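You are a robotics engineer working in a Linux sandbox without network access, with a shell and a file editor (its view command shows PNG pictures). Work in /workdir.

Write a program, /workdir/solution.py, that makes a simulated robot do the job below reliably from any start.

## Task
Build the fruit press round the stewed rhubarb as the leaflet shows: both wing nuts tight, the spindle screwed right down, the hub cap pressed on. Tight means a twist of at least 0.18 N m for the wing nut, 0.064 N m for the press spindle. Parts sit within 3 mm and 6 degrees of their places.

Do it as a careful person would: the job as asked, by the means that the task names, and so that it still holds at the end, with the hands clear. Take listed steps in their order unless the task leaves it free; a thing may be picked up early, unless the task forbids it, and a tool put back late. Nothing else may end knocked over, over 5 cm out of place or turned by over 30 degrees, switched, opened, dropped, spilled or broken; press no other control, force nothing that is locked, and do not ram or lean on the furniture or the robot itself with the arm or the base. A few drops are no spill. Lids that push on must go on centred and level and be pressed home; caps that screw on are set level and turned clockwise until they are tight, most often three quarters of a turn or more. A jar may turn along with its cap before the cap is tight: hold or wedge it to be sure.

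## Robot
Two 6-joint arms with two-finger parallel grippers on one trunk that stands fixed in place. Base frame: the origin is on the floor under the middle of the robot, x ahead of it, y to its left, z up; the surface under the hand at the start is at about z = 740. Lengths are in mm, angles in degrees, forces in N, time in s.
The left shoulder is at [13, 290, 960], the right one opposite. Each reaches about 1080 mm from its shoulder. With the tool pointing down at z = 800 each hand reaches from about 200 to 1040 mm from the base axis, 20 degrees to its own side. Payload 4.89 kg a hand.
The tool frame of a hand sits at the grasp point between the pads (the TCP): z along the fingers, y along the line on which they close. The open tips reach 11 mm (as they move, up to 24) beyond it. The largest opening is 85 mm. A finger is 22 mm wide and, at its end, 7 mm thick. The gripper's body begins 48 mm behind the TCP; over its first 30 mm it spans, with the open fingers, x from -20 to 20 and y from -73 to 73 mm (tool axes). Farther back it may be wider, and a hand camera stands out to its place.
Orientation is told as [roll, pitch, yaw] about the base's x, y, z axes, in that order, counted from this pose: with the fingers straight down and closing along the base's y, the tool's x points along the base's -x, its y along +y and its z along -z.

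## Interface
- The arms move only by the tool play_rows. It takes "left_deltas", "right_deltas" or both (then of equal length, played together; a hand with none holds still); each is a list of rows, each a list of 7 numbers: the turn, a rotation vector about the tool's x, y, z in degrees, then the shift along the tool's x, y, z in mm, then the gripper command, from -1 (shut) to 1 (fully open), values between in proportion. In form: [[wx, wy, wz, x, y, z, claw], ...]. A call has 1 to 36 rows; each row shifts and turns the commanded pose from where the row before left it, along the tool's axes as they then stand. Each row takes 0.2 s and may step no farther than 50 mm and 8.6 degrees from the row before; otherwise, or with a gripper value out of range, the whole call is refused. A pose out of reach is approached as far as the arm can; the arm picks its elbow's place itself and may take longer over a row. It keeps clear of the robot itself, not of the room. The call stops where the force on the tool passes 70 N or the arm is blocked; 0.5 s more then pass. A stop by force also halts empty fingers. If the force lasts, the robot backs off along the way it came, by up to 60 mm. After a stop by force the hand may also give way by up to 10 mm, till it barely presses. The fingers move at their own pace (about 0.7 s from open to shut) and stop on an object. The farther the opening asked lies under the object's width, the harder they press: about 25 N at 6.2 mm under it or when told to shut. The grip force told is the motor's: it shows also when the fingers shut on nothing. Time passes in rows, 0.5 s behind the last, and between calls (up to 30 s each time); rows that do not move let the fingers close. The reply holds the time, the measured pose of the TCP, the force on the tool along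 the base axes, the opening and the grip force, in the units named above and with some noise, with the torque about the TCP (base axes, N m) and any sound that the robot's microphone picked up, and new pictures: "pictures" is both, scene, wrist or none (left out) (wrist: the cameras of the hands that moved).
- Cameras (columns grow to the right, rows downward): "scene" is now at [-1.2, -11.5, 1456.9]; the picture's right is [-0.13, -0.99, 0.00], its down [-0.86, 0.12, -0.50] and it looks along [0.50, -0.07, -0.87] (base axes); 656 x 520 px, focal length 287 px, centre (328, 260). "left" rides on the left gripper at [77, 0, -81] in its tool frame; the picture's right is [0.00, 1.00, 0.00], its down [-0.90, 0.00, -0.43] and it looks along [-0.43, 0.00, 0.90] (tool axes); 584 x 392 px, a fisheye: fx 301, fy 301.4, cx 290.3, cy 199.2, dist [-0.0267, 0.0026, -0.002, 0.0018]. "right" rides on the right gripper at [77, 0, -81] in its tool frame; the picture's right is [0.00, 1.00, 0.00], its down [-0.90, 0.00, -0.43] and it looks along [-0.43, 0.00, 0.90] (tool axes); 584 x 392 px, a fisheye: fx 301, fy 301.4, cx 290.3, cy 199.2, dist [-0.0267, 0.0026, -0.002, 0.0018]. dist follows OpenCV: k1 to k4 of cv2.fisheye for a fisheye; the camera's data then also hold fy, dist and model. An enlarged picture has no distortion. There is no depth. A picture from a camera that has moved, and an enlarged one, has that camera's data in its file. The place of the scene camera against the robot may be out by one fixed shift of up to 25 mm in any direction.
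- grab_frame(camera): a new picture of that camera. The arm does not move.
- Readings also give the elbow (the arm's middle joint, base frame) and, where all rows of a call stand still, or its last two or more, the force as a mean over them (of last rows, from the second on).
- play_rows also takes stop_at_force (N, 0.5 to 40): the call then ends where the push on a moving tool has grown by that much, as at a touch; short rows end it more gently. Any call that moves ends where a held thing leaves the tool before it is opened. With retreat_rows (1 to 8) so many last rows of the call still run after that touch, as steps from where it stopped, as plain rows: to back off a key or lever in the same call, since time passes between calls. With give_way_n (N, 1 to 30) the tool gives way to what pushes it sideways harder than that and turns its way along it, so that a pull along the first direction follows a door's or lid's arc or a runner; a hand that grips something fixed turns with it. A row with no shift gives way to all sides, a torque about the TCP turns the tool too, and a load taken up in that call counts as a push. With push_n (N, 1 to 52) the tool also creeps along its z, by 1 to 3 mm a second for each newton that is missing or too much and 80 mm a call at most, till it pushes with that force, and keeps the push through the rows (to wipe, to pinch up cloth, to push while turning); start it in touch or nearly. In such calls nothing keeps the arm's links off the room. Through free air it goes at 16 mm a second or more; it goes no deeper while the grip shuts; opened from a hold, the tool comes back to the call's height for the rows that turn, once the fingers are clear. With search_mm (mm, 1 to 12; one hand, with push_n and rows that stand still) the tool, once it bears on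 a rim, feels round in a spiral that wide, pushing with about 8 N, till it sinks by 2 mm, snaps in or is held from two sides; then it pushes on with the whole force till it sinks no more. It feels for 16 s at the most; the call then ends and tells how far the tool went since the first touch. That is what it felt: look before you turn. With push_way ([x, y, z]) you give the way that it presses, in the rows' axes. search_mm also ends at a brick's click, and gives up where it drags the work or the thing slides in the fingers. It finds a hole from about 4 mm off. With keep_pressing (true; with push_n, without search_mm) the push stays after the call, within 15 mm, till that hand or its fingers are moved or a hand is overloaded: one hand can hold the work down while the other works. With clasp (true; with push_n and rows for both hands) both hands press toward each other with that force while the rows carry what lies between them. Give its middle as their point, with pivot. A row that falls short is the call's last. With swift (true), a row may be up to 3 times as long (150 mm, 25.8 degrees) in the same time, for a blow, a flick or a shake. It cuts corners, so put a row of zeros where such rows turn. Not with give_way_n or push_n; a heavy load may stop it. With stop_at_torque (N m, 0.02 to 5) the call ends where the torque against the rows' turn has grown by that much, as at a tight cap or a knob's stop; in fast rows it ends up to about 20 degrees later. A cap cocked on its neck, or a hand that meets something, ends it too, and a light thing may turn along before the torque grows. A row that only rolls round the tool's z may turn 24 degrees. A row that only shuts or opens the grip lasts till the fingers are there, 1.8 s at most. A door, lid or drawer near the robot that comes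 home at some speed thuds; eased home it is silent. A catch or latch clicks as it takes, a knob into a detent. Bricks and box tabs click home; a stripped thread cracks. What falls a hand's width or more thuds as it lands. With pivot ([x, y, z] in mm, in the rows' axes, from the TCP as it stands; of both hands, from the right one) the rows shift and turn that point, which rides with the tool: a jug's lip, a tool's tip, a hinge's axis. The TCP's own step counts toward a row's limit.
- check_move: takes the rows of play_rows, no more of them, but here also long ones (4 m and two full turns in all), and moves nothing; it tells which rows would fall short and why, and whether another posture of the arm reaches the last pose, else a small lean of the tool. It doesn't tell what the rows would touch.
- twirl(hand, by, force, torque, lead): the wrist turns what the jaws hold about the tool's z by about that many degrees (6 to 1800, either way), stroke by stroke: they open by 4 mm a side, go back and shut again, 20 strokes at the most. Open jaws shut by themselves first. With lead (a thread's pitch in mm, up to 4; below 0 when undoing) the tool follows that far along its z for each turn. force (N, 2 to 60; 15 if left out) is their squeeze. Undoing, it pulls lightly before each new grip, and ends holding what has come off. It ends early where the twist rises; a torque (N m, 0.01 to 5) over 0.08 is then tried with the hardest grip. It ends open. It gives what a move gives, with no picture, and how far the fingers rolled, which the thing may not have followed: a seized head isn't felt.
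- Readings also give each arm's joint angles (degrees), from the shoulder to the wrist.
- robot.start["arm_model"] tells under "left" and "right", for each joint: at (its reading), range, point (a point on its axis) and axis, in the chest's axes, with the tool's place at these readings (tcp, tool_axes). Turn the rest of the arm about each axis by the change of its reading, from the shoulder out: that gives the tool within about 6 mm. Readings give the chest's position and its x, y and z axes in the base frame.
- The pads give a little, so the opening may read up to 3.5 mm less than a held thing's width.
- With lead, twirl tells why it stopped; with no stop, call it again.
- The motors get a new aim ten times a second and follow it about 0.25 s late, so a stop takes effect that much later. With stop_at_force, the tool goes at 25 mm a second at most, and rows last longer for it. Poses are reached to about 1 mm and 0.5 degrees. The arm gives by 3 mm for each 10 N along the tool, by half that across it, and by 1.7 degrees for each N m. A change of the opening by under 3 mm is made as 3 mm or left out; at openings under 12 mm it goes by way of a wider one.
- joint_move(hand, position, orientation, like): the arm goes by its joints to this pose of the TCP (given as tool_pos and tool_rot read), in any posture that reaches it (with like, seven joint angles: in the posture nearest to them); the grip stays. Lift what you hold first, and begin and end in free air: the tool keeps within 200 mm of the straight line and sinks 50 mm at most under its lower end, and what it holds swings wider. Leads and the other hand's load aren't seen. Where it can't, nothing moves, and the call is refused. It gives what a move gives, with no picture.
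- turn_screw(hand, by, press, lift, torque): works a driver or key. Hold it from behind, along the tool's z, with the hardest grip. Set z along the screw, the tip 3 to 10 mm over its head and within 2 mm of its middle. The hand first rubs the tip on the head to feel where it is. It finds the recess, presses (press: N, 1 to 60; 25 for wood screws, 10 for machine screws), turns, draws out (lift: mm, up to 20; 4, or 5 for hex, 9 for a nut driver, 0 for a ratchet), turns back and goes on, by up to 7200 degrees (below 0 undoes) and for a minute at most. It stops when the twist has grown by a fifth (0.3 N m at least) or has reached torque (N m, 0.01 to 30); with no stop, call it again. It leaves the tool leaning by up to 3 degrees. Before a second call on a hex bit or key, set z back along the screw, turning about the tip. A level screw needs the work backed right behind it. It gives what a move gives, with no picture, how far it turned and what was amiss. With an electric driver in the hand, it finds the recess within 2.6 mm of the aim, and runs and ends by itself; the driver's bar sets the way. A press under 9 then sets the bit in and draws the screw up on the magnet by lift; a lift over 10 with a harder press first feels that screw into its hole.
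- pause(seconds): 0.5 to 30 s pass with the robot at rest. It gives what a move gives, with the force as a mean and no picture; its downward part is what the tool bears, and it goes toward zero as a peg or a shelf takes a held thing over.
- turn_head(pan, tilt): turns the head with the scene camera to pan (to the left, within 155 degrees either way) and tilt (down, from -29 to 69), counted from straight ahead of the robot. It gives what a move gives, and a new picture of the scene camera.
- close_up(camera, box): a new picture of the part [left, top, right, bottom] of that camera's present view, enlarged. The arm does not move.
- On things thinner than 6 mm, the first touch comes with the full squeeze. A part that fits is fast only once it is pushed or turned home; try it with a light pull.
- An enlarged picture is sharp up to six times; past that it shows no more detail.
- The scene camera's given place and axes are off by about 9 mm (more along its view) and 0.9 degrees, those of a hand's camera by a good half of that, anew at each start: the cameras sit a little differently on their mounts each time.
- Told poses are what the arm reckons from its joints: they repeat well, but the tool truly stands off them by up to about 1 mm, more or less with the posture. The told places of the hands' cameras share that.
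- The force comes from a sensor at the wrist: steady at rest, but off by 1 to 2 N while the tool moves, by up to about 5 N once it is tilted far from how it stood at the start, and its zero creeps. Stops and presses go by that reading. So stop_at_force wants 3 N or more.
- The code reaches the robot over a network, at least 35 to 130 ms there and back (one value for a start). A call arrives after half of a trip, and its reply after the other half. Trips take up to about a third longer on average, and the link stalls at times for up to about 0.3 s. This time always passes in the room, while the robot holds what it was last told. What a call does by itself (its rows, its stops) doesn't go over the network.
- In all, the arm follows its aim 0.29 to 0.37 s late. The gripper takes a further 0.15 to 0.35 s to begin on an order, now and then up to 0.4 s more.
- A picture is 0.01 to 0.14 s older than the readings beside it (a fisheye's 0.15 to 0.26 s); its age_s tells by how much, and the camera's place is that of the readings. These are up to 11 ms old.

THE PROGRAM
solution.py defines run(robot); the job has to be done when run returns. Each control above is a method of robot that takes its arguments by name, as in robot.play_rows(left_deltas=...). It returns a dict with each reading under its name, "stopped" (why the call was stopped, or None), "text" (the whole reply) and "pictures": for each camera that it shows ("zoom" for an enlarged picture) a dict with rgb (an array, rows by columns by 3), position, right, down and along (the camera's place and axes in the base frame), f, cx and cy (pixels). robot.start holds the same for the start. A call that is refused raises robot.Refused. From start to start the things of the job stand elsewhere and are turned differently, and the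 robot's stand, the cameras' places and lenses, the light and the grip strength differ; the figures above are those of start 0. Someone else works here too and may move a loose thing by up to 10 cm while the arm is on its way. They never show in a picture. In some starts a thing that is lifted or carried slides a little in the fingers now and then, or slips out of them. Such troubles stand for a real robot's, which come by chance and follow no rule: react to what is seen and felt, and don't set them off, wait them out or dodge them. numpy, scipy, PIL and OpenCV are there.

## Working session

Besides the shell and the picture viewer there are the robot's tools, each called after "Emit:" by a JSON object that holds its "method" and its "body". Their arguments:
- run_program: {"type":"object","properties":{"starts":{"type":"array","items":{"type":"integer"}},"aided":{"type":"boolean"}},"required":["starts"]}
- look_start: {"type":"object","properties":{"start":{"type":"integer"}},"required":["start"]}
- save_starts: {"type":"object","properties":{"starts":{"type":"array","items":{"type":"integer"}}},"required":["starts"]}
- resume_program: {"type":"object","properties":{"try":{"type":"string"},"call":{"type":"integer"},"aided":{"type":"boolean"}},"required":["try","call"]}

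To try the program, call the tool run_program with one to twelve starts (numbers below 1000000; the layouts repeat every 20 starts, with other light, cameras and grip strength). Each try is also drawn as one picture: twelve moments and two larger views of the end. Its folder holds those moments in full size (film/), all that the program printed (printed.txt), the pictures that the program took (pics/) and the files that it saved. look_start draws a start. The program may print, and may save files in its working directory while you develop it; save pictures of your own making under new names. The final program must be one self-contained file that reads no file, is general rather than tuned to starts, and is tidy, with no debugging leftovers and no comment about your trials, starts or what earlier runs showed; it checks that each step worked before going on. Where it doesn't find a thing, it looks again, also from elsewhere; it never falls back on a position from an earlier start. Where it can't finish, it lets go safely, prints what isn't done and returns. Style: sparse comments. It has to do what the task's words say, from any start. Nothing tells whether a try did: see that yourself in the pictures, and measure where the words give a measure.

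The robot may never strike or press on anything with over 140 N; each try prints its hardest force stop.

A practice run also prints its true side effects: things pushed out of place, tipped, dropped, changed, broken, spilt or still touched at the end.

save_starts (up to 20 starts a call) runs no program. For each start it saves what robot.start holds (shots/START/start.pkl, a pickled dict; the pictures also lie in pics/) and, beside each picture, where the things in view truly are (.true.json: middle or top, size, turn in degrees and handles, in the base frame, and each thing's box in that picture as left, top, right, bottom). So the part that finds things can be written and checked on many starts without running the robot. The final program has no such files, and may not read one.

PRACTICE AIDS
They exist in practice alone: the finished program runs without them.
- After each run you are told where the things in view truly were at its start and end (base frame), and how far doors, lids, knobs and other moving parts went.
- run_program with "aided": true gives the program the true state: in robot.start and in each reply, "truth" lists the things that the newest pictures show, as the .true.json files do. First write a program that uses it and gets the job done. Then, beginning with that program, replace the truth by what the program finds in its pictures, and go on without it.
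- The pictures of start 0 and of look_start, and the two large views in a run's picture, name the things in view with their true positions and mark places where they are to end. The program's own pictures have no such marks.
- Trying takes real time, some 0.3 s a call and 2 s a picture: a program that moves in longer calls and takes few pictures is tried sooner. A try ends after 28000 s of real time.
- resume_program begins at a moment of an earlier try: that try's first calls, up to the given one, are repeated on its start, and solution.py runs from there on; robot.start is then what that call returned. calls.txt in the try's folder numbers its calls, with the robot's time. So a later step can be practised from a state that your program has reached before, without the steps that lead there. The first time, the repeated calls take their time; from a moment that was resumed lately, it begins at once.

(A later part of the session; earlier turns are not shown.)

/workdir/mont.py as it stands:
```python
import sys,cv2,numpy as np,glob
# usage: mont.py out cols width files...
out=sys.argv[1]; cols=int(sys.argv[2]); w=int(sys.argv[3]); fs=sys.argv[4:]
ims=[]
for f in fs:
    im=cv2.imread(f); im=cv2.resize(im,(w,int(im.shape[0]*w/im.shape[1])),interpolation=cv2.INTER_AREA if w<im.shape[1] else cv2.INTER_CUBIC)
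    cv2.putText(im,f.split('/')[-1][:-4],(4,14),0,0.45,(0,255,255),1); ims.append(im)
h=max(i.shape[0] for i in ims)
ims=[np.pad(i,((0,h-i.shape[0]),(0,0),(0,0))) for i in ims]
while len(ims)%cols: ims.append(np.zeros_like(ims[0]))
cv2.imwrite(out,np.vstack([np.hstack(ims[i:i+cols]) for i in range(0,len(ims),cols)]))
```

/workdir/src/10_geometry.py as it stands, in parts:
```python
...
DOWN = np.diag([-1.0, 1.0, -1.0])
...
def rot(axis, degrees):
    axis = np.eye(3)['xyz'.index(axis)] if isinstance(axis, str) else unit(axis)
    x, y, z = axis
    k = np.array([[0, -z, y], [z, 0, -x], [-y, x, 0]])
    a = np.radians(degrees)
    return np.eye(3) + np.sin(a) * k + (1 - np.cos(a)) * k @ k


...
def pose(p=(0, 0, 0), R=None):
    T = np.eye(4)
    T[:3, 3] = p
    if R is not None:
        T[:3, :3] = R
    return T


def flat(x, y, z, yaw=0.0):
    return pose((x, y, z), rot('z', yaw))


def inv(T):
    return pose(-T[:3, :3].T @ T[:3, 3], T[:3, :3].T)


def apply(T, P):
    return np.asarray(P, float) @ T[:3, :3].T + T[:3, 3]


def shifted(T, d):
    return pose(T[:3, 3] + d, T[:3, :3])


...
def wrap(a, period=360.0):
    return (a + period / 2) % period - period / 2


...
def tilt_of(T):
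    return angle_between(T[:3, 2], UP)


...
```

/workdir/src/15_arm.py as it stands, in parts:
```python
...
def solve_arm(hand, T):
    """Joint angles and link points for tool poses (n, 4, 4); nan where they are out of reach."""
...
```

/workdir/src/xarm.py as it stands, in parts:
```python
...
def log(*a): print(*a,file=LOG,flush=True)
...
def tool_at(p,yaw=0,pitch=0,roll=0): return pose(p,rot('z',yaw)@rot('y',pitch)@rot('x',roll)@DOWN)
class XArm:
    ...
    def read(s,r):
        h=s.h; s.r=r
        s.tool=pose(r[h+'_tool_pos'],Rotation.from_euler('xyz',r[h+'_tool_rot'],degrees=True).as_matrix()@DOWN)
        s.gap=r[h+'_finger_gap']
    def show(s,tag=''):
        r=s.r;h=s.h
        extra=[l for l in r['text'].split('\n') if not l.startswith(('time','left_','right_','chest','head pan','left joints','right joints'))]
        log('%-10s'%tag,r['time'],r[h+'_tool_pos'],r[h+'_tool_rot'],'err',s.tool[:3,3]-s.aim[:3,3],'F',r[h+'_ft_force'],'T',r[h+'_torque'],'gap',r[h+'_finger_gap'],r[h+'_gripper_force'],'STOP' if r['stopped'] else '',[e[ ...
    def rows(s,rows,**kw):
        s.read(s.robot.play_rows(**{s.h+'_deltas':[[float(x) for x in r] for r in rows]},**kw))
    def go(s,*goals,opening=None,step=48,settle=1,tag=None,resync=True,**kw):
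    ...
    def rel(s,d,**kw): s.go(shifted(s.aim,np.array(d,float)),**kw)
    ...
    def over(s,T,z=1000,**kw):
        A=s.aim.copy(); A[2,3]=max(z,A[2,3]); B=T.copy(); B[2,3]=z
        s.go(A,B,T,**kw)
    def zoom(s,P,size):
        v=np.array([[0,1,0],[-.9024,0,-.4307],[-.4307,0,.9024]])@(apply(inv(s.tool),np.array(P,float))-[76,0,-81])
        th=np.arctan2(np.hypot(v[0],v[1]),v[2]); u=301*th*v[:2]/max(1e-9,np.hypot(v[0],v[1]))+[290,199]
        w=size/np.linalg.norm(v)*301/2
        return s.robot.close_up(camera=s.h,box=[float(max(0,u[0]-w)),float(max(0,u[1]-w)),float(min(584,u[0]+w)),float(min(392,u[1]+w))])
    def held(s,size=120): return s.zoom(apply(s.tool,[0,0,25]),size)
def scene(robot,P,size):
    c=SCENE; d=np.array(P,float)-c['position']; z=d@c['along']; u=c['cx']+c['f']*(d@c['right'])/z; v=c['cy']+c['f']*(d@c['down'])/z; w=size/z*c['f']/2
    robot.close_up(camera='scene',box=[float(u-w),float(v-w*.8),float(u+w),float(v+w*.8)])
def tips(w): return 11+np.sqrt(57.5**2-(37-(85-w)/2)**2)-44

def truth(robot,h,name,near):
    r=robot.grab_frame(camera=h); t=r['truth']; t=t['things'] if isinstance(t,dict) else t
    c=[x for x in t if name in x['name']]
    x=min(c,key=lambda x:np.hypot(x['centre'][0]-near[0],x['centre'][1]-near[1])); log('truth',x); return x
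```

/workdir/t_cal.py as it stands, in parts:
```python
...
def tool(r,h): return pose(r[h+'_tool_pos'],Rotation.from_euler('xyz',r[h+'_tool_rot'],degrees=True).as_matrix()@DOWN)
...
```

View /workdir/pics/a.png

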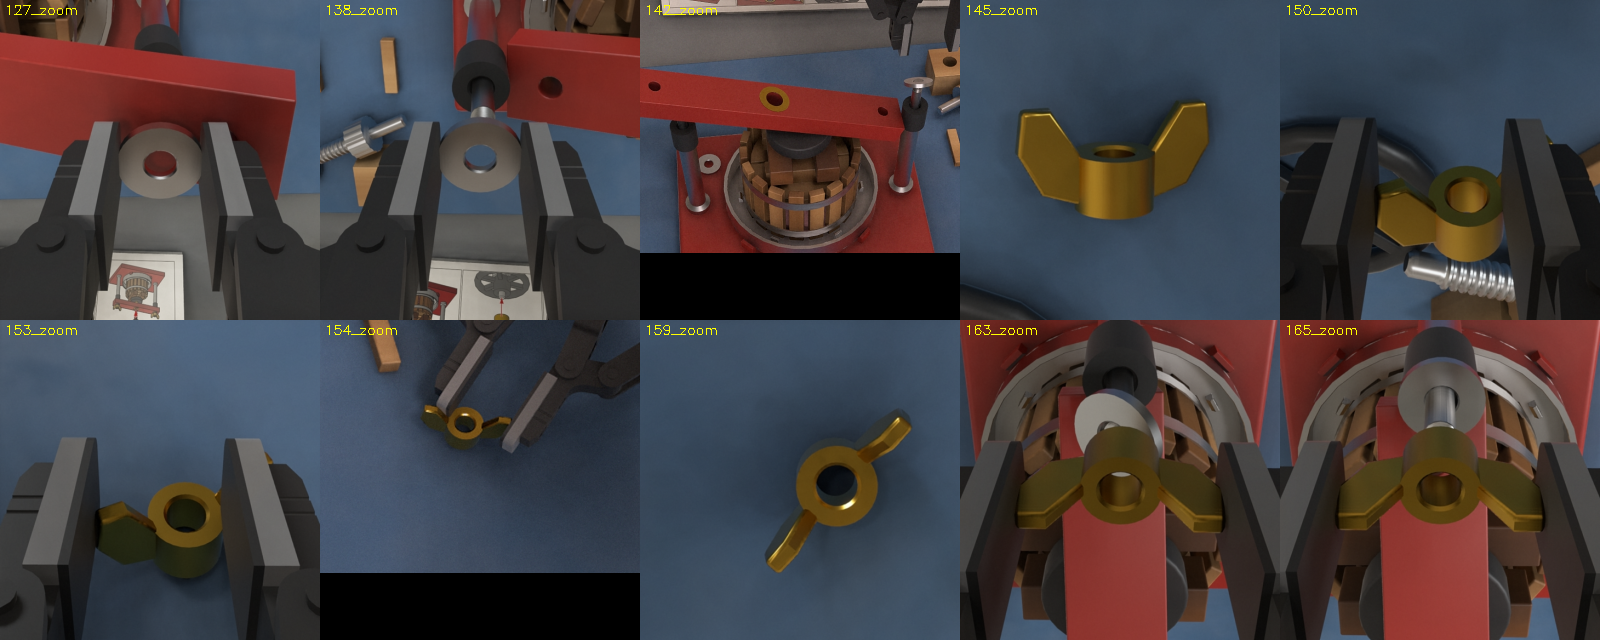

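```bash
cd /workdir; cat > x4.py <<'EOF'
def run(robot):
    global SCENE
    SCENE=robot.grab_frame(camera='scene')['pictures']['scene']
    R=XArm(robot,'right')
    B=np.array([440.,-60,749])
    def fix(T):
        R.aim=R.tool.copy(); R.go(T,settle=2,tag='fix')
    def do(name,P,Q,G,w,up=12,op=16,z=990):
        R.over(shifted(P@G,(0,0,25)),opening=w+op,z=min(z,R.aim[2,3]),settle=2); R.aim=R.tool.copy()
        R.go(P@G,tag='at '+name,step=15)
        R.grip(0)
        R.over(shifted(Q@G,(0,0,up)),z=z,tag='over',settle=2); fix(shifted(Q@G,(0,0,up-3)))
        R.rel((0,0,-up-3),stop_at_force=15,tag='down',step=5)
        R.grip(w+8); R.rel((0,0,60),tag='up',settle=1)
    R.over(tool_at((600,-60,900),90),z=1000,opening=70)
    for z in (900,870,840,815):
        R.go(tool_at((600,-60,z),90),settle=2,tag='hover')
        t=truth(robot,'right','beam',(600,-60))
    do('beam',flat(*t['centre'][:2],749,t['yaw']+180),flat(440,-60,898.5,90),tool_at((0,0,4+23),0),34,up=42)
    do('washer',flat(495,-290,757,0),flat(440,40,918.5,0),tool_at((0,0,-1.5+24),0),24,up=20)
    do('washer',flat(495,-230,757,0),flat(440,-160,918.5,0),tool_at((0,0,-1.5+24),0),24,up=20)
    scene(robot,B+(0,0,150),270)
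    t=dict(centre=[505,-364,757],yaw=-44)
    N=pose(t['centre'],rot('z',t['yaw'])@rot('x',90))@pose((0,0,-11))
    tip=apply(N,(0,0,20)); tip[2]=749+11*np.sin(np.radians(8))
    T=tool_at(tip,t['yaw']+90,-8)@pose((0,0,-tips(42)))
    R.over(shifted(T,(0,0,30)),opening=50,settle=2); fix(shifted(T,(0,0,6)))
    R.rel((0,0,-12),stop_at_force=3,step=3,tag='touch')
    R.grip(0); R.rel((0,0,50),settle=3,tag='lifted'); R.held(70)
    grip=inv(T)@N
    P=tool_at((0,0,0),-45,64); low=apply(P@grip,[(0,8.5,0),(0,-8.5,0)])
    P=shifted(P,np.r_[np.array([430,-320])-low.mean(0)[:2],749-low[:,2].min()])
    R.over(shifted(P,(0,0,10)),z=850,tag='over',settle=2)
    R.rel((0,0,-14),stop_at_force=4,tag='down',step=4); R.held(70)
    R.grip(56); R.go(R.aim@pose((0,0,-40)),shifted(R.aim@pose((0,0,-40)),(0,0,60)),tool_at((430,-320,870),-45,20),settle=3)
    t=truth(robot,'right','nut',(430,-320))
    if t['tilt']: return
    y=wrap(t['yaw']+90,180)
    T=tool_at((*t['centre'][:2],749+8+tips(42)),y)
    R.go(shifted(T,(0,0,25)),opening=54,settle=2); fix(T); R.grip(0)
    T=tool_at((440,-160,930.5+8+tips(42)),90)
    R.over(shifted(T,(0,0,12)),z=1000,tag='over',settle=2); fix(shifted(T,(0,0,6)))
    R.rel((0,0,-20),stop_at_force=6,tag='down',step=3); R.held(70)
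    for k in range(4):
        R.rows([[0,0,15,0,0,0,-1]]*3,push_n=5,stop_at_torque=0.15); R.show('turn')
    R.held(70)
EOF
cat src/10_geometry.py src/15_arm.py src/xarm.py x4.py > solution.py
```

```text
(no output)
```

Emit:
{"method": "resume_program", "body": {"try": "010_start1", "call": 86, "aided": true}}

```text
start 1: the program ran to its end; ended at 252 s after 59 calls; force stops 1, the hardest at 70 N; side effects: press nut0 is still touched; picture: runs/012_start1/film.png
truly, at the start (base frame, mm): juice pan middle [415.0, 165.0, 761.0], turned -90.0 degrees; press basket middle [580.0, 165.0, 786.0], turned -90.0 degrees; half-round board middle [388.0, 302.0, 764.0], turned 137.0 degrees; pressing block middle [409.0, -294.0, 759.0], turned -103.0 degrees; spacer collar middle [541.0, -423.0, 761.0], turned 47.0 degrees; thick washer middle [495.0, -230.0, 758.0], turned -90.0 degrees; half-round board middle [603.0, 314.0, 764.0], turned -177.0 degrees; pressing block middle [369.0, -453.0, 759.0], turned 172.0 degrees; spacer collar middle [455.0, -425.0, 761.0], turned -94.0 degrees; thick washer middle [495.0, -290.0, 758.0], turned -90.0 degrees; pressure pad middle [411.0, -366.0, 756.0], turned -88.0 degrees; cross beam middle [600.0, -60.0, 759.0], turned -90.0 degrees; hand wheel middle [585.0, -340.0, 759.0], turned -90.0 degrees; wing nut middle [507.0, -366.0, 757.0], turned -44.0 degrees; wing nut middle [452.0, -485.0, 748.0], turned 21.0 degrees; press spindle middle [557.0, -263.0, 764.0], turned 94.0 degrees
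truly, at the end (base frame, mm): juice pan middle [439.0, -61.0, 785.0], turned -90.0 degrees; press basket middle [441.0, -60.0, 814.0], turned -90.0 degrees; half-round board middle [464.0, -60.0, 837.0], turned -90.0 degrees; pressing block middle [440.0, -40.0, 863.0], turned -90.0 degrees; spacer collar middle [440.0, 41.0, 887.0], turned 41.0 degrees; thick washer middle [439.0, -159.0, 920.0], turned -90.0 degrees; half-round board middle [417.0, -60.0, 837.0], turned 90.0 degrees; pressing block middle [439.0, -80.0, 863.0], turned 90.0 degrees; spacer collar middle [441.0, -160.0, 887.0], turned -115.0 degrees; thick washer middle [440.0, 40.0, 920.0], turned -90.0 degrees; pressure pad middle [440.0, -60.0, 880.0], turned -88.0 degrees; cross beam middle [441.0, -60.0, 909.0], turned -90.0 degrees; hand wheel middle [585.0, -340.0, 759.0], turned -90.0 degrees; wing nut middle [440.0, -160.0, 940.0], turned -180.0 degrees; wing nut middle [452.0, -485.0, 748.0], turned 21.0 degrees; press spindle middle [558.0, -263.0, 764.0], turned 35.0 degrees
```

```bash
cd /workdir; cut -c1-230 runs/012_start1/log.txt | grep -v '^up' ; python3 mont.py pics/a.png 5 320 $(ls runs/012_start1/pics/*zoom.png | tail -5)
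```

```text
hover      162.4 [600.9, -60.2, 900.1] [0.0, 0.3, 89.7] err [ 0.9 -0.2  0.1] F [-0.3, -0.4, 0.2] T [0.05, -0.05, 0.01] gap 70.1 0.1  
truth {'name': 'cross beam', 'centre': [600.0, -60.0, 759.0], 'size': [236.0, 34.0, 20.0], 'yaw': -90.0, 'tilt': 0, 'foot_top_z': [749.0, 769.0]}
hover      163.8 [601.0, -60.3, 870.6] [0.0, 0.3, 89.7] err [ 1.  -0.3  0.6] F [-0.2, -0.4, 0.0] T [0.04, -0.02, 0.03] gap 70.1 0.0  
truth {'name': 'cross beam', 'centre': [600.0, -60.0, 759.0], 'size': [236.0, 34.0, 20.0], 'yaw': -90.0, 'tilt': 0, 'foot_top_z': [749.0, 769.0]}
hover      165.2 [600.6, -60.6, 840.3] [0.0, 0.3, 89.7] err [ 0.6 -0.6  0.3] F [-0.1, -0.3, 0.5] T [0.03, -0.01, 0.02] gap 70.1 0.2  
truth {'name': 'cross beam', 'centre': [600.0, -60.0, 759.0], 'size': [236.0, 34.0, 20.0], 'yaw': -90.0, 'tilt': 0, 'foot_top_z': [749.0, 769.0]}
hover      166.6 [600.7, -60.9, 815.1] [0.0, 0.3, 89.7] err [ 0.7 -0.9  0.1] F [-0.2, -0.2, 0.4] T [0.04, -0.04, 0.02] gap 70.1 0.1  
truth {'name': 'cross beam', 'centre': [626.0, -11.0, 759.0], 'size': [236.0, 34.0, 20.0], 'yaw': -91.0, 'tilt': 0, 'foot_top_z': [749.0, 769.0]}
at beam    170.2 [626.5, -10.9, 776.2] [-0.1, -0.2, 89.2] err [0.5 0.1 0.2] F [-0.1, 0.1, 0.5] T [-0.03, -0.02, 0.01] gap 49.9 0.1  
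grip       171.7 [626.5, -10.9, 776.3] [-0.1, -0.2, 89.2] err [0.5 0.1 0.3] F [-1.0, 0.1, 0.8] T [-0.02, -0.08, -0.01] gap 33.9 24.8  
over       175.1 [439.6, -61.0, 967.3] [0.1, -0.3, 90.0] err [-0.4 -1.  -0.2] F [-0.2, 0.4, -4.0] T [-0.06, -0.05, 0.02] gap 33.9 24.9  
fix        176.4 [440.8, -59.9, 965.0] [0.1, 0.2, 90.0] err [0.8 0.1 0.5] F [-0.5, -0.2, -3.8] T [0.03, -0.08, 0.03] gap 33.9 25.1  
down       179.1 [441.4, -59.7, 926.1] [0.1, 0.2, 90.0] err [1.4 0.3 6.6] F [-0.3, -0.3, -1.9] T [0.1, -0.08, -0.02] gap 33.9 24.8 STOP 
grip       180.4 [441.4, -59.7, 926.1] [0.1, 0.2, 90.0] err [1.4 0.3 0. ] F [-0.5, -0.2, 0.6] T [0.02, -0.09, 0.03] gap 41.9 0.0  
at washer  187.4 [494.8, -290.1, 779.7] [-0.1, -0.2, 0.0] err [-0.2 -0.1  0.2] F [0.0, -0.1, 0.0] T [0.01, -0.02, 0.02] gap 41.6 0.1  
grip       189.5 [494.8, -290.2, 779.7] [-0.1, -0.2, 0.0] err [-0.2 -0.2  0.2] F [-0.2, -0.1, 0.5] T [0.02, -0.03, 0.03] gap 24.0 24.7  
over       193.2 [438.6, 40.3, 959.9] [0.0, -0.3, 0.0] err [-1.4  0.3 -1.1] F [0.4, -0.2, 0.4] T [0.04, 0.04, 0.02] gap 24.0 24.8  
fix        194.5 [440.6, 40.2, 958.2] [0.1, 0.2, 0.0] err [0.6 0.2 0.2] F [-0.1, 0.7, 0.0] T [-0.1, -0.03, 0.01] gap 24.0 25.1  
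down       196.4 [440.1, 40.0, 943.6] [0.0, 0.2, 0.0] err [0.1 0.  8.6] F [-0.3, 0.1, 1.3] T [0.0, -0.07, 0.02] gap 24.0 24.8 STOP 
grip       197.7 [440.1, 40.0, 943.6] [0.0, 0.2, 0.0] err [0.1 0.  0. ] F [-0.3, 0.1, 0.1] T [-0.01, -0.06, 0.02] gap 32.0 0.1  
at washer  204.0 [495.0, -230.0, 779.5] [-0.1, -0.2, 0.0] err [0. 0. 0.] F [-0.3, 0.0, 0.2] T [0.0, -0.05, 0.02] gap 40.0 0.1  
grip       205.3 [495.0, -230.0, 779.6] [-0.1, -0.2, 0.0] err [0.  0.  0.1] F [0.0, -0.3, 0.1] T [0.05, -0.01, 0.03] gap 24.0 24.9  
over       208.1 [439.5, -160.4, 961.1] [0.0, -0.3, 0.0] err [-0.5 -0.4  0.1] F [0.2, -0.4, 0.4] T [0.06, 0.01, 0.02] gap 24.0 24.5  
fix        209.4 [439.6, -159.5, 957.9] [-0.1, -0.2, 0.0] err [-0.4  0.5 -0.1] F [-0.3, -0.5, 0.2] T [0.06, -0.05, 0.03] gap 24.0 25.1  
down       211.2 [439.5, -159.4, 943.5] [-0.1, -0.2, 0.0] err [-0.5  0.6  8.5] F [0.2, 0.0, 1.6] T [-0.01, 0.0, 0.02] gap 24.0 24.7 STOP 
grip       212.5 [439.4, -159.4, 943.4] [-0.1, -0.2, 0.0] err [-0.6  0.6 -0.1] F [0.0, 0.0, 0.2] T [-0.01, 0.0, 0.02] gap 32.0 0.1  
fix        219.1 [496.1, -372.2, 779.3] [-0.2, -8.0, 45.9] err [-0.5  0.5  0.6] F [0.2, -0.3, 0.0] T [0.04, 0.02, 0.03] gap 49.9 0.0  
touch      220.6 [496.3, -372.3, 771.9] [-0.1, -8.0, 45.9] err [-0.3  0.4  5.2] F [0.2, -0.5, 1.0] T [0.03, 0.02, 0.03] gap 49.9 0.1 STOP 
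grip       221.8 [496.0, -372.4, 774.8] [-0.1, -7.9, 45.9] err [-0.6  0.3  2.9] F [-0.4, -1.0, 0.3] T [0.09, -0.02, 0.02] gap 4.0 20.8 STOP ['stops so far: 1, the hardest at 70 N', 'stopped in row 1 (right hand): the force on the 
lifted     223.6 [496.0, -372.2, 824.3] [-0.1, -7.9, 45.9] err [-0.6  0.5  2.4] F [0.4, -0.6, -0.8] T [0.09, 0.06, 0.02] gap 4.0 21.1  ['stops so far: 1, the hardest at 70 N']
over       228.2 [435.3, -324.7, 791.4] [0.3, 63.8, -44.8] err [-0.2  0.8  2.9] F [-1.0, -0.7, 0.4] T [-0.11, -0.04, -0.21] gap 4.0 21.5  ['stops so far: 1, the hardest at 70 N']
down       229.4 [435.1, -324.7, 786.3] [0.3, 63.8, -44.8] err [-0.4  0.8 11.8] F [-0.6, -0.9, 0.2] T [-0.07, -0.02, -0.19] gap 4.0 21.3 STOP ['stops so far: 1, the hardest at 70 N']
grip       231.0 [435.0, -324.7, 786.3] [0.3, 63.9, -44.8] err [-0.5  0.8  0. ] F [-0.9, -0.7, 0.5] T [-0.08, -0.03, -0.2] gap 56.3 0.0  ['stops so far: 1, the hardest at 70 N']
truth {'name': 'wing nut', 'centre': [434.0, -324.0, 760.0], 'size': [42.0, 17.0, 22.0], 'yaw': -45.0, 'tilt': 0, 'foot_top_z': [749.0, 771.0]}
fix        239.0 [434.1, -324.0, 779.4] [-0.1, -0.1, 44.9] err [0.1 0.  0. ] F [-0.3, -0.1, -0.2] T [0.01, -0.04, 0.02] gap 53.6 0.0  ['stops so far: 1, the hardest at 70 N']
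grip       240.3 [434.1, -324.1, 779.5] [-0.1, -0.1, 44.9] err [ 0.1 -0.1  0.1] F [-0.4, -0.1, 0.0] T [0.01, -0.06, 0.01] gap 41.9 24.3  ['stops so far: 1, the hardest at 70 N']
over       243.8 [439.5, -160.1, 972.7] [-0.2, 0.2, 89.9] err [-0.5 -0.1 -0.2] F [-0.5, 0.1, -0.1] T [-0.01, -0.08, 0.02] gap 41.9 24.9  ['stops so far: 1, the hardest at 70 N']
fix        245.2 [440.0, -160.4, 967.1] [-0.1, -0.2, 90.2] err [ 0.  -0.4  0.2] F [0.2, 0.0, -0.1] T [0.01, 0.02, 0.01] gap 41.9 24.9  ['stops so far: 1, the hardest at 70 N']
down       246.7 [440.4, -160.4, 960.4] [-0.1, -0.2, 90.2] err [ 0.4 -0.4 13.5] F [-0.3, 0.0, 0.0] T [-0.03, -0.01, 0.01] gap 41.9 24.3 STOP ['stops so far: 1, the hardest at 70 N']
turn       248.1 [440.2, -160.3, 960.1] [0.0, -0.3, 45.1] err [ 0.2 -0.3 -0.3] F [-1.4, 0.1, 4.7] T [-0.09, 0.03, 0.05] gap 41.9 24.7  ['stops so far: 1, the hardest at 70 N']
turn       249.4 [440.0, -160.0, 959.9] [0.1, -0.1, 0.2] err [ 0.   0.  -0.5] F [-0.7, -0.2, 3.1] T [0.01, -0.01, 0.03] gap 41.9 24.1  ['stops so far: 1, the hardest at 70 N']
turn       250.7 [440.4, -159.7, 959.9] [0.3, 0.2, -44.7] err [ 0.4  0.3 -0.5] F [-1.0, 2.9, 5.5] T [0.03, -0.03, 0.05] gap 41.9 25.2  ['stops so far: 1, the hardest at 70 N']
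turn       252.0 [440.6, -159.6, 959.6] [0.1, 0.5, -89.8] err [ 0.6  0.4 -0.8] F [-0.9, 2.5, 5.0] T [0.04, -0.02, 0.04] gap 41.9 24.7  ['stops so far: 1, the hardest at 70 N']
```

View /workdir/pics/a.png

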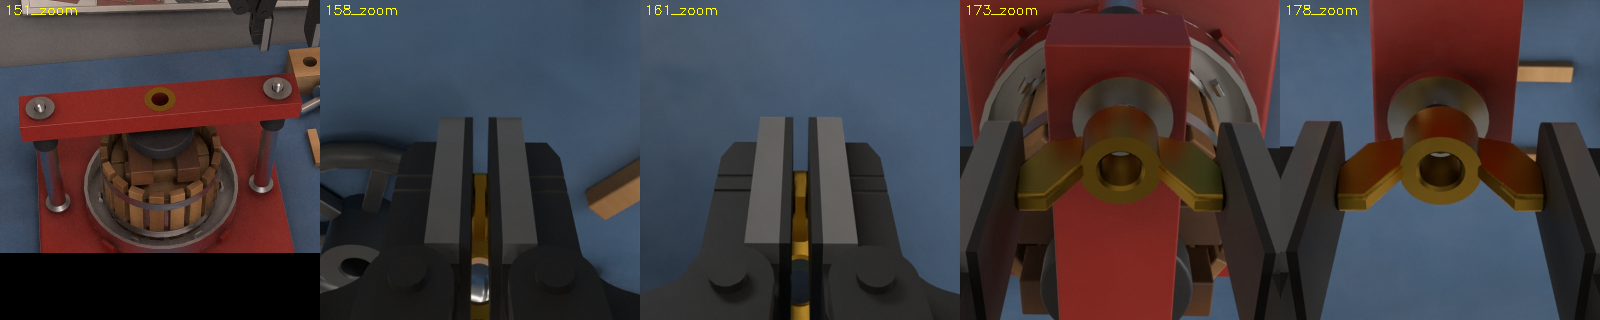

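```bash
cd /workdir
tail -3 runs/012_start1/calls.txt; cat > x5.py <<'EOF'
def run(robot):
    global SCENE
    SCENE=robot.grab_frame(camera='scene')['pictures']['scene']
    R=XArm(robot,'right'); R.opening=0
    def fix(T):
        R.aim=R.tool.copy(); R.go(T,settle=2,tag='fix')
    for k in range(4):
        R.read(robot.twirl(hand='right',by=900,lead=1.25,torque=0.3,force=20)); R.show('twirl'); log(R.r['text'][-400:])
        t=truth(robot,'right','nut',(440,-160))
        if 'twist' in R.r['text'] and t['centre'][2]<934: break
    R.held(70)
    R.aim=R.tool.copy(); R.rel((0,0,50),opening=54)
    # spindle by its stub
    S=pose((558,-263,764),rot('z',115)@rot('y',90))@pose((0,0,-48))
    G=pose(apply(S,(0,0,84)),rot('z',115+180)@rot('y',-35)@DOWN)@pose((0,0,-15))
    R.over(shifted(G,(0,0,40)),z=1010,opening=22,settle=2); R.zoom((558,-263,764),130); fix(shifted(G,(0,0,20)))
    R.go(G,stop_at_force=8,tag='at spindle'); R.grip(0); R.rel((0,0,70),settle=2,tag='lifted'); R.held(150)
    grip=inv(G)@S
    P=tool_at((0,0,0),-40,55); P=shifted(P,np.array([590,-240,749])-(P@grip)[:3,3]); log(tilt_of(P@grip),solve_arm('right',P[None])[0])
    R.go(shifted(R.aim,(0,0,40)),shifted(P,(0,0,60)),settle=2); fix(shifted(P,(0,0,38))); R.held(200)
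    R.rel((0,0,-44),stop_at_force=8,tag='down',step=5); R.grip(22)
    R.go(R.aim@pose((0,0,-50)),tool_at((590,-240,900),0),settle=2,opening=46)
    t=truth(robot,'right','spindle',(590,-240)); R.zoom((590,-240,800),100); scene(robot,(590,-240,800),160)
    c=np.array(t['centre'],float)
    T=tool_at(c+(0,0,1+tips(30)),0)
    fix(shifted(T,(0,0,30))); R.go(T,stop_at_force=8,tag='at knurl'); R.grip(0)
    T=tool_at((440.5,-60,919+49+tips(30)),0)
    R.over(shifted(T,(0,0,15)),z=1060,settle=2); fix(shifted(T,(0,0,5))); R.held(120)
    R.rel((0,0,-45),stop_at_force=8,tag='down',step=5); R.held(120); scene(robot,(440,-60,930),200)
    for k in range(4):
        R.rows([[0,0,15,0,0,0,-1]]*3,push_n=5,stop_at_torque=0.15); R.show('turn')
    for k in range(6):
        R.read(robot.twirl(hand='right',by=720,lead=3,torque=0.11,force=20)); R.show('twirl'); log(R.r['text'][-400:])
        t=truth(robot,'right','spindle',(440,-60))
        if t['centre'][2]<936.5: break
    scene(robot,(440,-60,930),200)
EOF
cat src/10_geometry.py src/15_arm.py src/xarm.py x5.py > solution.py
```

```text
143 250.7 s play_rows
144 252.0 s play_rows
145 252.0 s close_up
```

Emit:
{"method": "resume_program", "body": {"try": "012_start1", "call": 144, "aided": true}}

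```text
start 1: the program ran to its end; ended at 497 s after 43 calls; force stops 1, the hardest at 70 N; side effects: press spindle is still touched; picture: runs/013_start1/film.png
truly, at the start (base frame, mm): juice pan middle [415.0, 165.0, 761.0], turned -90.0 degrees; press basket middle [580.0, 165.0, 786.0], turned -90.0 degrees; half-round board middle [388.0, 302.0, 764.0], turned 137.0 degrees; pressing block middle [409.0, -294.0, 759.0], turned -103.0 degrees; spacer collar middle [541.0, -423.0, 761.0], turned 47.0 degrees; thick washer middle [495.0, -230.0, 758.0], turned -90.0 degrees; half-round board middle [603.0, 314.0, 764.0], turned -177.0 degrees; pressing block middle [369.0, -453.0, 759.0], turned 172.0 degrees; spacer collar middle [455.0, -425.0, 761.0], turned -94.0 degrees; thick washer middle [495.0, -290.0, 758.0], turned -90.0 degrees; pressure pad middle [411.0, -366.0, 756.0], turned -88.0 degrees; cross beam middle [600.0, -60.0, 759.0], turned -90.0 degrees; hand wheel middle [585.0, -340.0, 759.0], turned -90.0 degrees; wing nut middle [507.0, -366.0, 757.0], turned -44.0 degrees; wing nut middle [452.0, -485.0, 748.0], turned 21.0 degrees; press spindle middle [557.0, -263.0, 764.0], turned 94.0 degrees
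truly, at the end (base frame, mm): juice pan middle [440.0, -61.0, 785.0], turned -91.0 degrees; press basket middle [438.0, -60.0, 814.0], turned -92.0 degrees; half-round board middle [459.0, -61.0, 837.0], turned -92.0 degrees; pressing block middle [431.0, -40.0, 863.0], turned -90.0 degrees; spacer collar middle [440.0, 40.0, 887.0], turned 41.0 degrees; thick washer middle [440.0, -160.0, 920.0], turned -91.0 degrees; half-round board middle [413.0, -59.0, 837.0], turned 88.0 degrees; pressing block middle [431.0, -80.0, 863.0], turned 89.0 degrees; spacer collar middle [440.0, -160.0, 887.0], turned -114.0 degrees; thick washer middle [441.0, 40.0, 920.0], turned -91.0 degrees; pressure pad middle [420.0, -59.0, 880.0], turned -89.0 degrees; cross beam middle [441.0, -60.0, 909.0], turned -90.0 degrees; hand wheel middle [585.0, -340.0, 759.0], turned -90.0 degrees; wing nut middle [440.0, -160.0, 933.0], turned -28.0 degrees; wing nut middle [452.0, -485.0, 748.0], turned 21.0 degrees; press spindle middle [449.0, -63.0, 930.0], turned 65.0 degrees
```

```bash
cd /workdir; grep -E '^(twirl|truth|turn|down|at |lifted|fix|grip|[0-9])' runs/013_start1/log.txt | sed "s/'stops so far: 1, the hardest at 70 N',\?//" | cut -c1-330 ; python3 mont.py pics/a.png 5 320 $(ls runs/013_start1/pics/*zoom.png | tail -10)
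```

```text
twirl      317.6 [440.6, -159.1, 957.5] [0.2, 0.2, -89.7] err [ 0.3  0.5 -1.9] F [-0.4, -0.1, 0.0] T [0.0, -0.05, 0.03] gap 61.6 0.1  [ 'fingers rolled: 900.0', 'strokes: 6']
truth {'name': 'wing nut', 'centre': [440.0, -160.0, 937.0], 'size': [42.0, 17.0, 22.0], 'yaw': 1.0, 'tilt': 0, 'foot_top_z': [926.0, 948.0]}
twirl      384.4 [440.2, -159.9, 956.3] [0.6, 0.4, -89.2] err [-0.1 -0.3 -3.1] F [-0.5, -0.1, -0.3] T [0.01, -0.08, 0.03] gap 62.1 0.0  [ 'fingers rolled: 900.0', 'strokes: 6']
truth {'name': 'wing nut', 'centre': [440.0, -160.0, 933.0], 'size': [42.0, 17.0, 22.0], 'yaw': -179.0, 'tilt': 0, 'foot_top_z': [922.0, 944.0]}
twirl      415.3 [440.3, -159.7, 955.9] [0.4, -0.5, -44.4] err [ 0.  -0.1 -3.5] F [0.2, 0.1, 0.2] T [0.04, -0.07, 0.02] gap 16.0 24.7 STOP [ 'fingers rolled: 164.0', 'strokes: 2', 'stopped: the grip shut on nothing']
truth {'name': 'wing nut', 'centre': [440.0, -160.0, 933.0], 'size': [42.0, 17.0, 22.0], 'yaw': -24.0, 'tilt': 0, 'foot_top_z': [922.0, 944.0]}
twirl      427.4 [440.3, -159.6, 955.9] [0.4, -0.5, -54.7] err [ 0.   0.  -3.5] F [-0.4, -0.6, 0.0] T [0.08, -0.08, 0.01] gap 25.3 0.0 STOP [ 'fingers rolled: 8.0', 'strokes: 2', 'stopped: the twist at the wrist rose to the torque asked for']
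truth {'name': 'wing nut', 'centre': [440.0, -160.0, 933.0], 'size': [42.0, 17.0, 22.0], 'yaw': -29.0, 'tilt': 0, 'foot_top_z': [922.0, 944.0]}
fix        433.6 [540.4, -219.8, 807.0] [0.2, -28.5, -64.9] err [ 1.3  2.8 10.7] F [1.8, -3.4, 35.4] T [4.29, 2.39, 0.0] gap 22.1 0.1  []
at spindle 434.9 [538.5, -224.5, 785.1] [-0.4, -32.4, -64.7] err [-0.6 -1.9  8.8] F [-0.5, 0.0, -0.3] T [-0.03, -0.14, 0.05] gap 22.1 0.0 STOP ['the right forearm leant on something, up to 10 N', ]
grip       436.2 [539.5, -224.7, 786.2] [-0.3, -32.5, -64.7] err [ 0.4 -2.1  1.1] F [0.1, -0.1, 0.2] T [0.01, -0.14, 0.06] gap 9.9 24.9  []
lifted     437.7 [540.6, -227.3, 855.6] [-0.4, -32.4, -64.7] err [ 1.5 -4.7  0.5] F [-0.2, 0.0, -1.8] T [0.02, -0.05, 0.03] gap 9.6 25.0  []
0.0 [[-7.5 42.7 80.6 73.  63.9 20.1]]
fix        442.8 [599.2, -247.5, 879.5] [0.1, 55.2, -39.9] err [-0.2  0.4 -0.1] F [-0.9, -0.3, -1.0] T [-0.11, -0.11, -0.13] gap 9.6 24.3  []
down       445.6 [599.1, -247.6, 835.8] [0.1, 55.2, -39.9] err [-0.3  0.3  0.2] F [-1.2, -0.6, -0.8] T [-0.12, -0.16, -0.18] gap 9.6 25.0  []
grip       446.9 [599.4, -247.9, 836.0] [0.1, 55.2, -39.9] err [-0.  -0.   0.4] F [-0.3, -0.7, 1.2] T [-0.11, -0.04, -0.07] gap 22.1 0.6  []
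truth {'name': 'press spindle', 'centre': [398.0, -242.0, 764.0], 'size': [30.0, 30.0, 96.0], 'yaw': 179.0, 'tilt': 90, 'foot_top_z': [743.0, 785.0]}
fix        452.5 [398.2, -242.5, 818.6] [0.2, -0.2, 0.2] err [ 0.2 -0.5 -0.1] F [-0.3, -0.6, -0.2] T [0.06, -0.05, 0.02] gap 46.1 0.1  []
at knurl   454.7 [399.5, -242.4, 791.2] [0.2, -0.2, 0.2] err [ 1.5 -0.4  2.5] F [-0.5, 0.0, -0.1] T [0.0, -0.08, 0.02] gap 46.4 0.2 STOP []
grip       456.2 [399.3, -242.4, 794.6] [0.3, -0.3, 0.2] err [ 1.3 -0.4  3.4] F [-1.6, -1.5, 9.4] T [-0.01, -0.03, 0.02] gap 16.3 25.1  []
fix        461.1 [440.1, -59.9, 996.3] [-0.1, -0.2, 0.2] err [-0.4  0.1 -0.4] F [-0.1, -0.2, -1.5] T [0.01, -0.03, 0.0] gap 16.3 24.9  []
down       463.5 [440.3, -60.0, 964.0] [-0.2, -0.2, 0.2] err [-0.2  0.  12.3] F [-0.3, -0.1, 0.4] T [0.01, -0.11, 0.02] gap 16.3 24.8 STOP []
turn       464.9 [440.1, -60.2, 964.0] [0.0, 0.0, -45.2] err [-0.4 -0.2  0. ] F [-3.2, -0.9, 5.7] T [-0.04, 0.11, 0.02] gap 16.3 24.7  []
turn       466.2 [440.8, -60.4, 964.0] [-0.1, -0.3, -90.2] err [ 0.3 -0.4  0. ] F [-0.5, -1.8, 2.6] T [-0.07, -0.04, 0.02] gap 16.3 24.5  []
turn       467.6 [441.4, -59.3, 964.4] [0.3, 0.5, -135.0] err [0.9 0.7 0.4] F [2.2, 2.7, 4.3] T [0.07, -0.19, 0.04] gap 16.3 24.6  []
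turn       468.5 [441.2, -59.3, 964.4] [-0.1, 0.5, -146.8] err [0.7 0.7 0.4] F [2.4, 2.5, 4.4] T [0.06, -0.12, 0.03] gap 16.3 24.4  ['right hand out of reach, approached as far as the arm can: row 1 (row 1: joint 6 at its end (1 is at the shoulder); short by 0.0 mm and 3.0 degrees)', ]
twirl      497.1 [439.5, -57.0, 974.4] [-0.5, 0.5, 53.0] err [-1.   3.  10.4] F [-0.8, 0.3, -0.2] T [-0.01, -0.07, 0.01] gap 0.0 20.2 STOP [ 'fingers rolled: 160.0', 'strokes: 2', 'stopped: the grip shut on nothing']
truth {'name': 'press spindle', 'centre': [449.0, -63.0, 930.0], 'size': [30.0, 30.0, 96.0], 'yaw': 65.0, 'tilt': 70, 'foot_top_z': [896.0, 964.0]}
```

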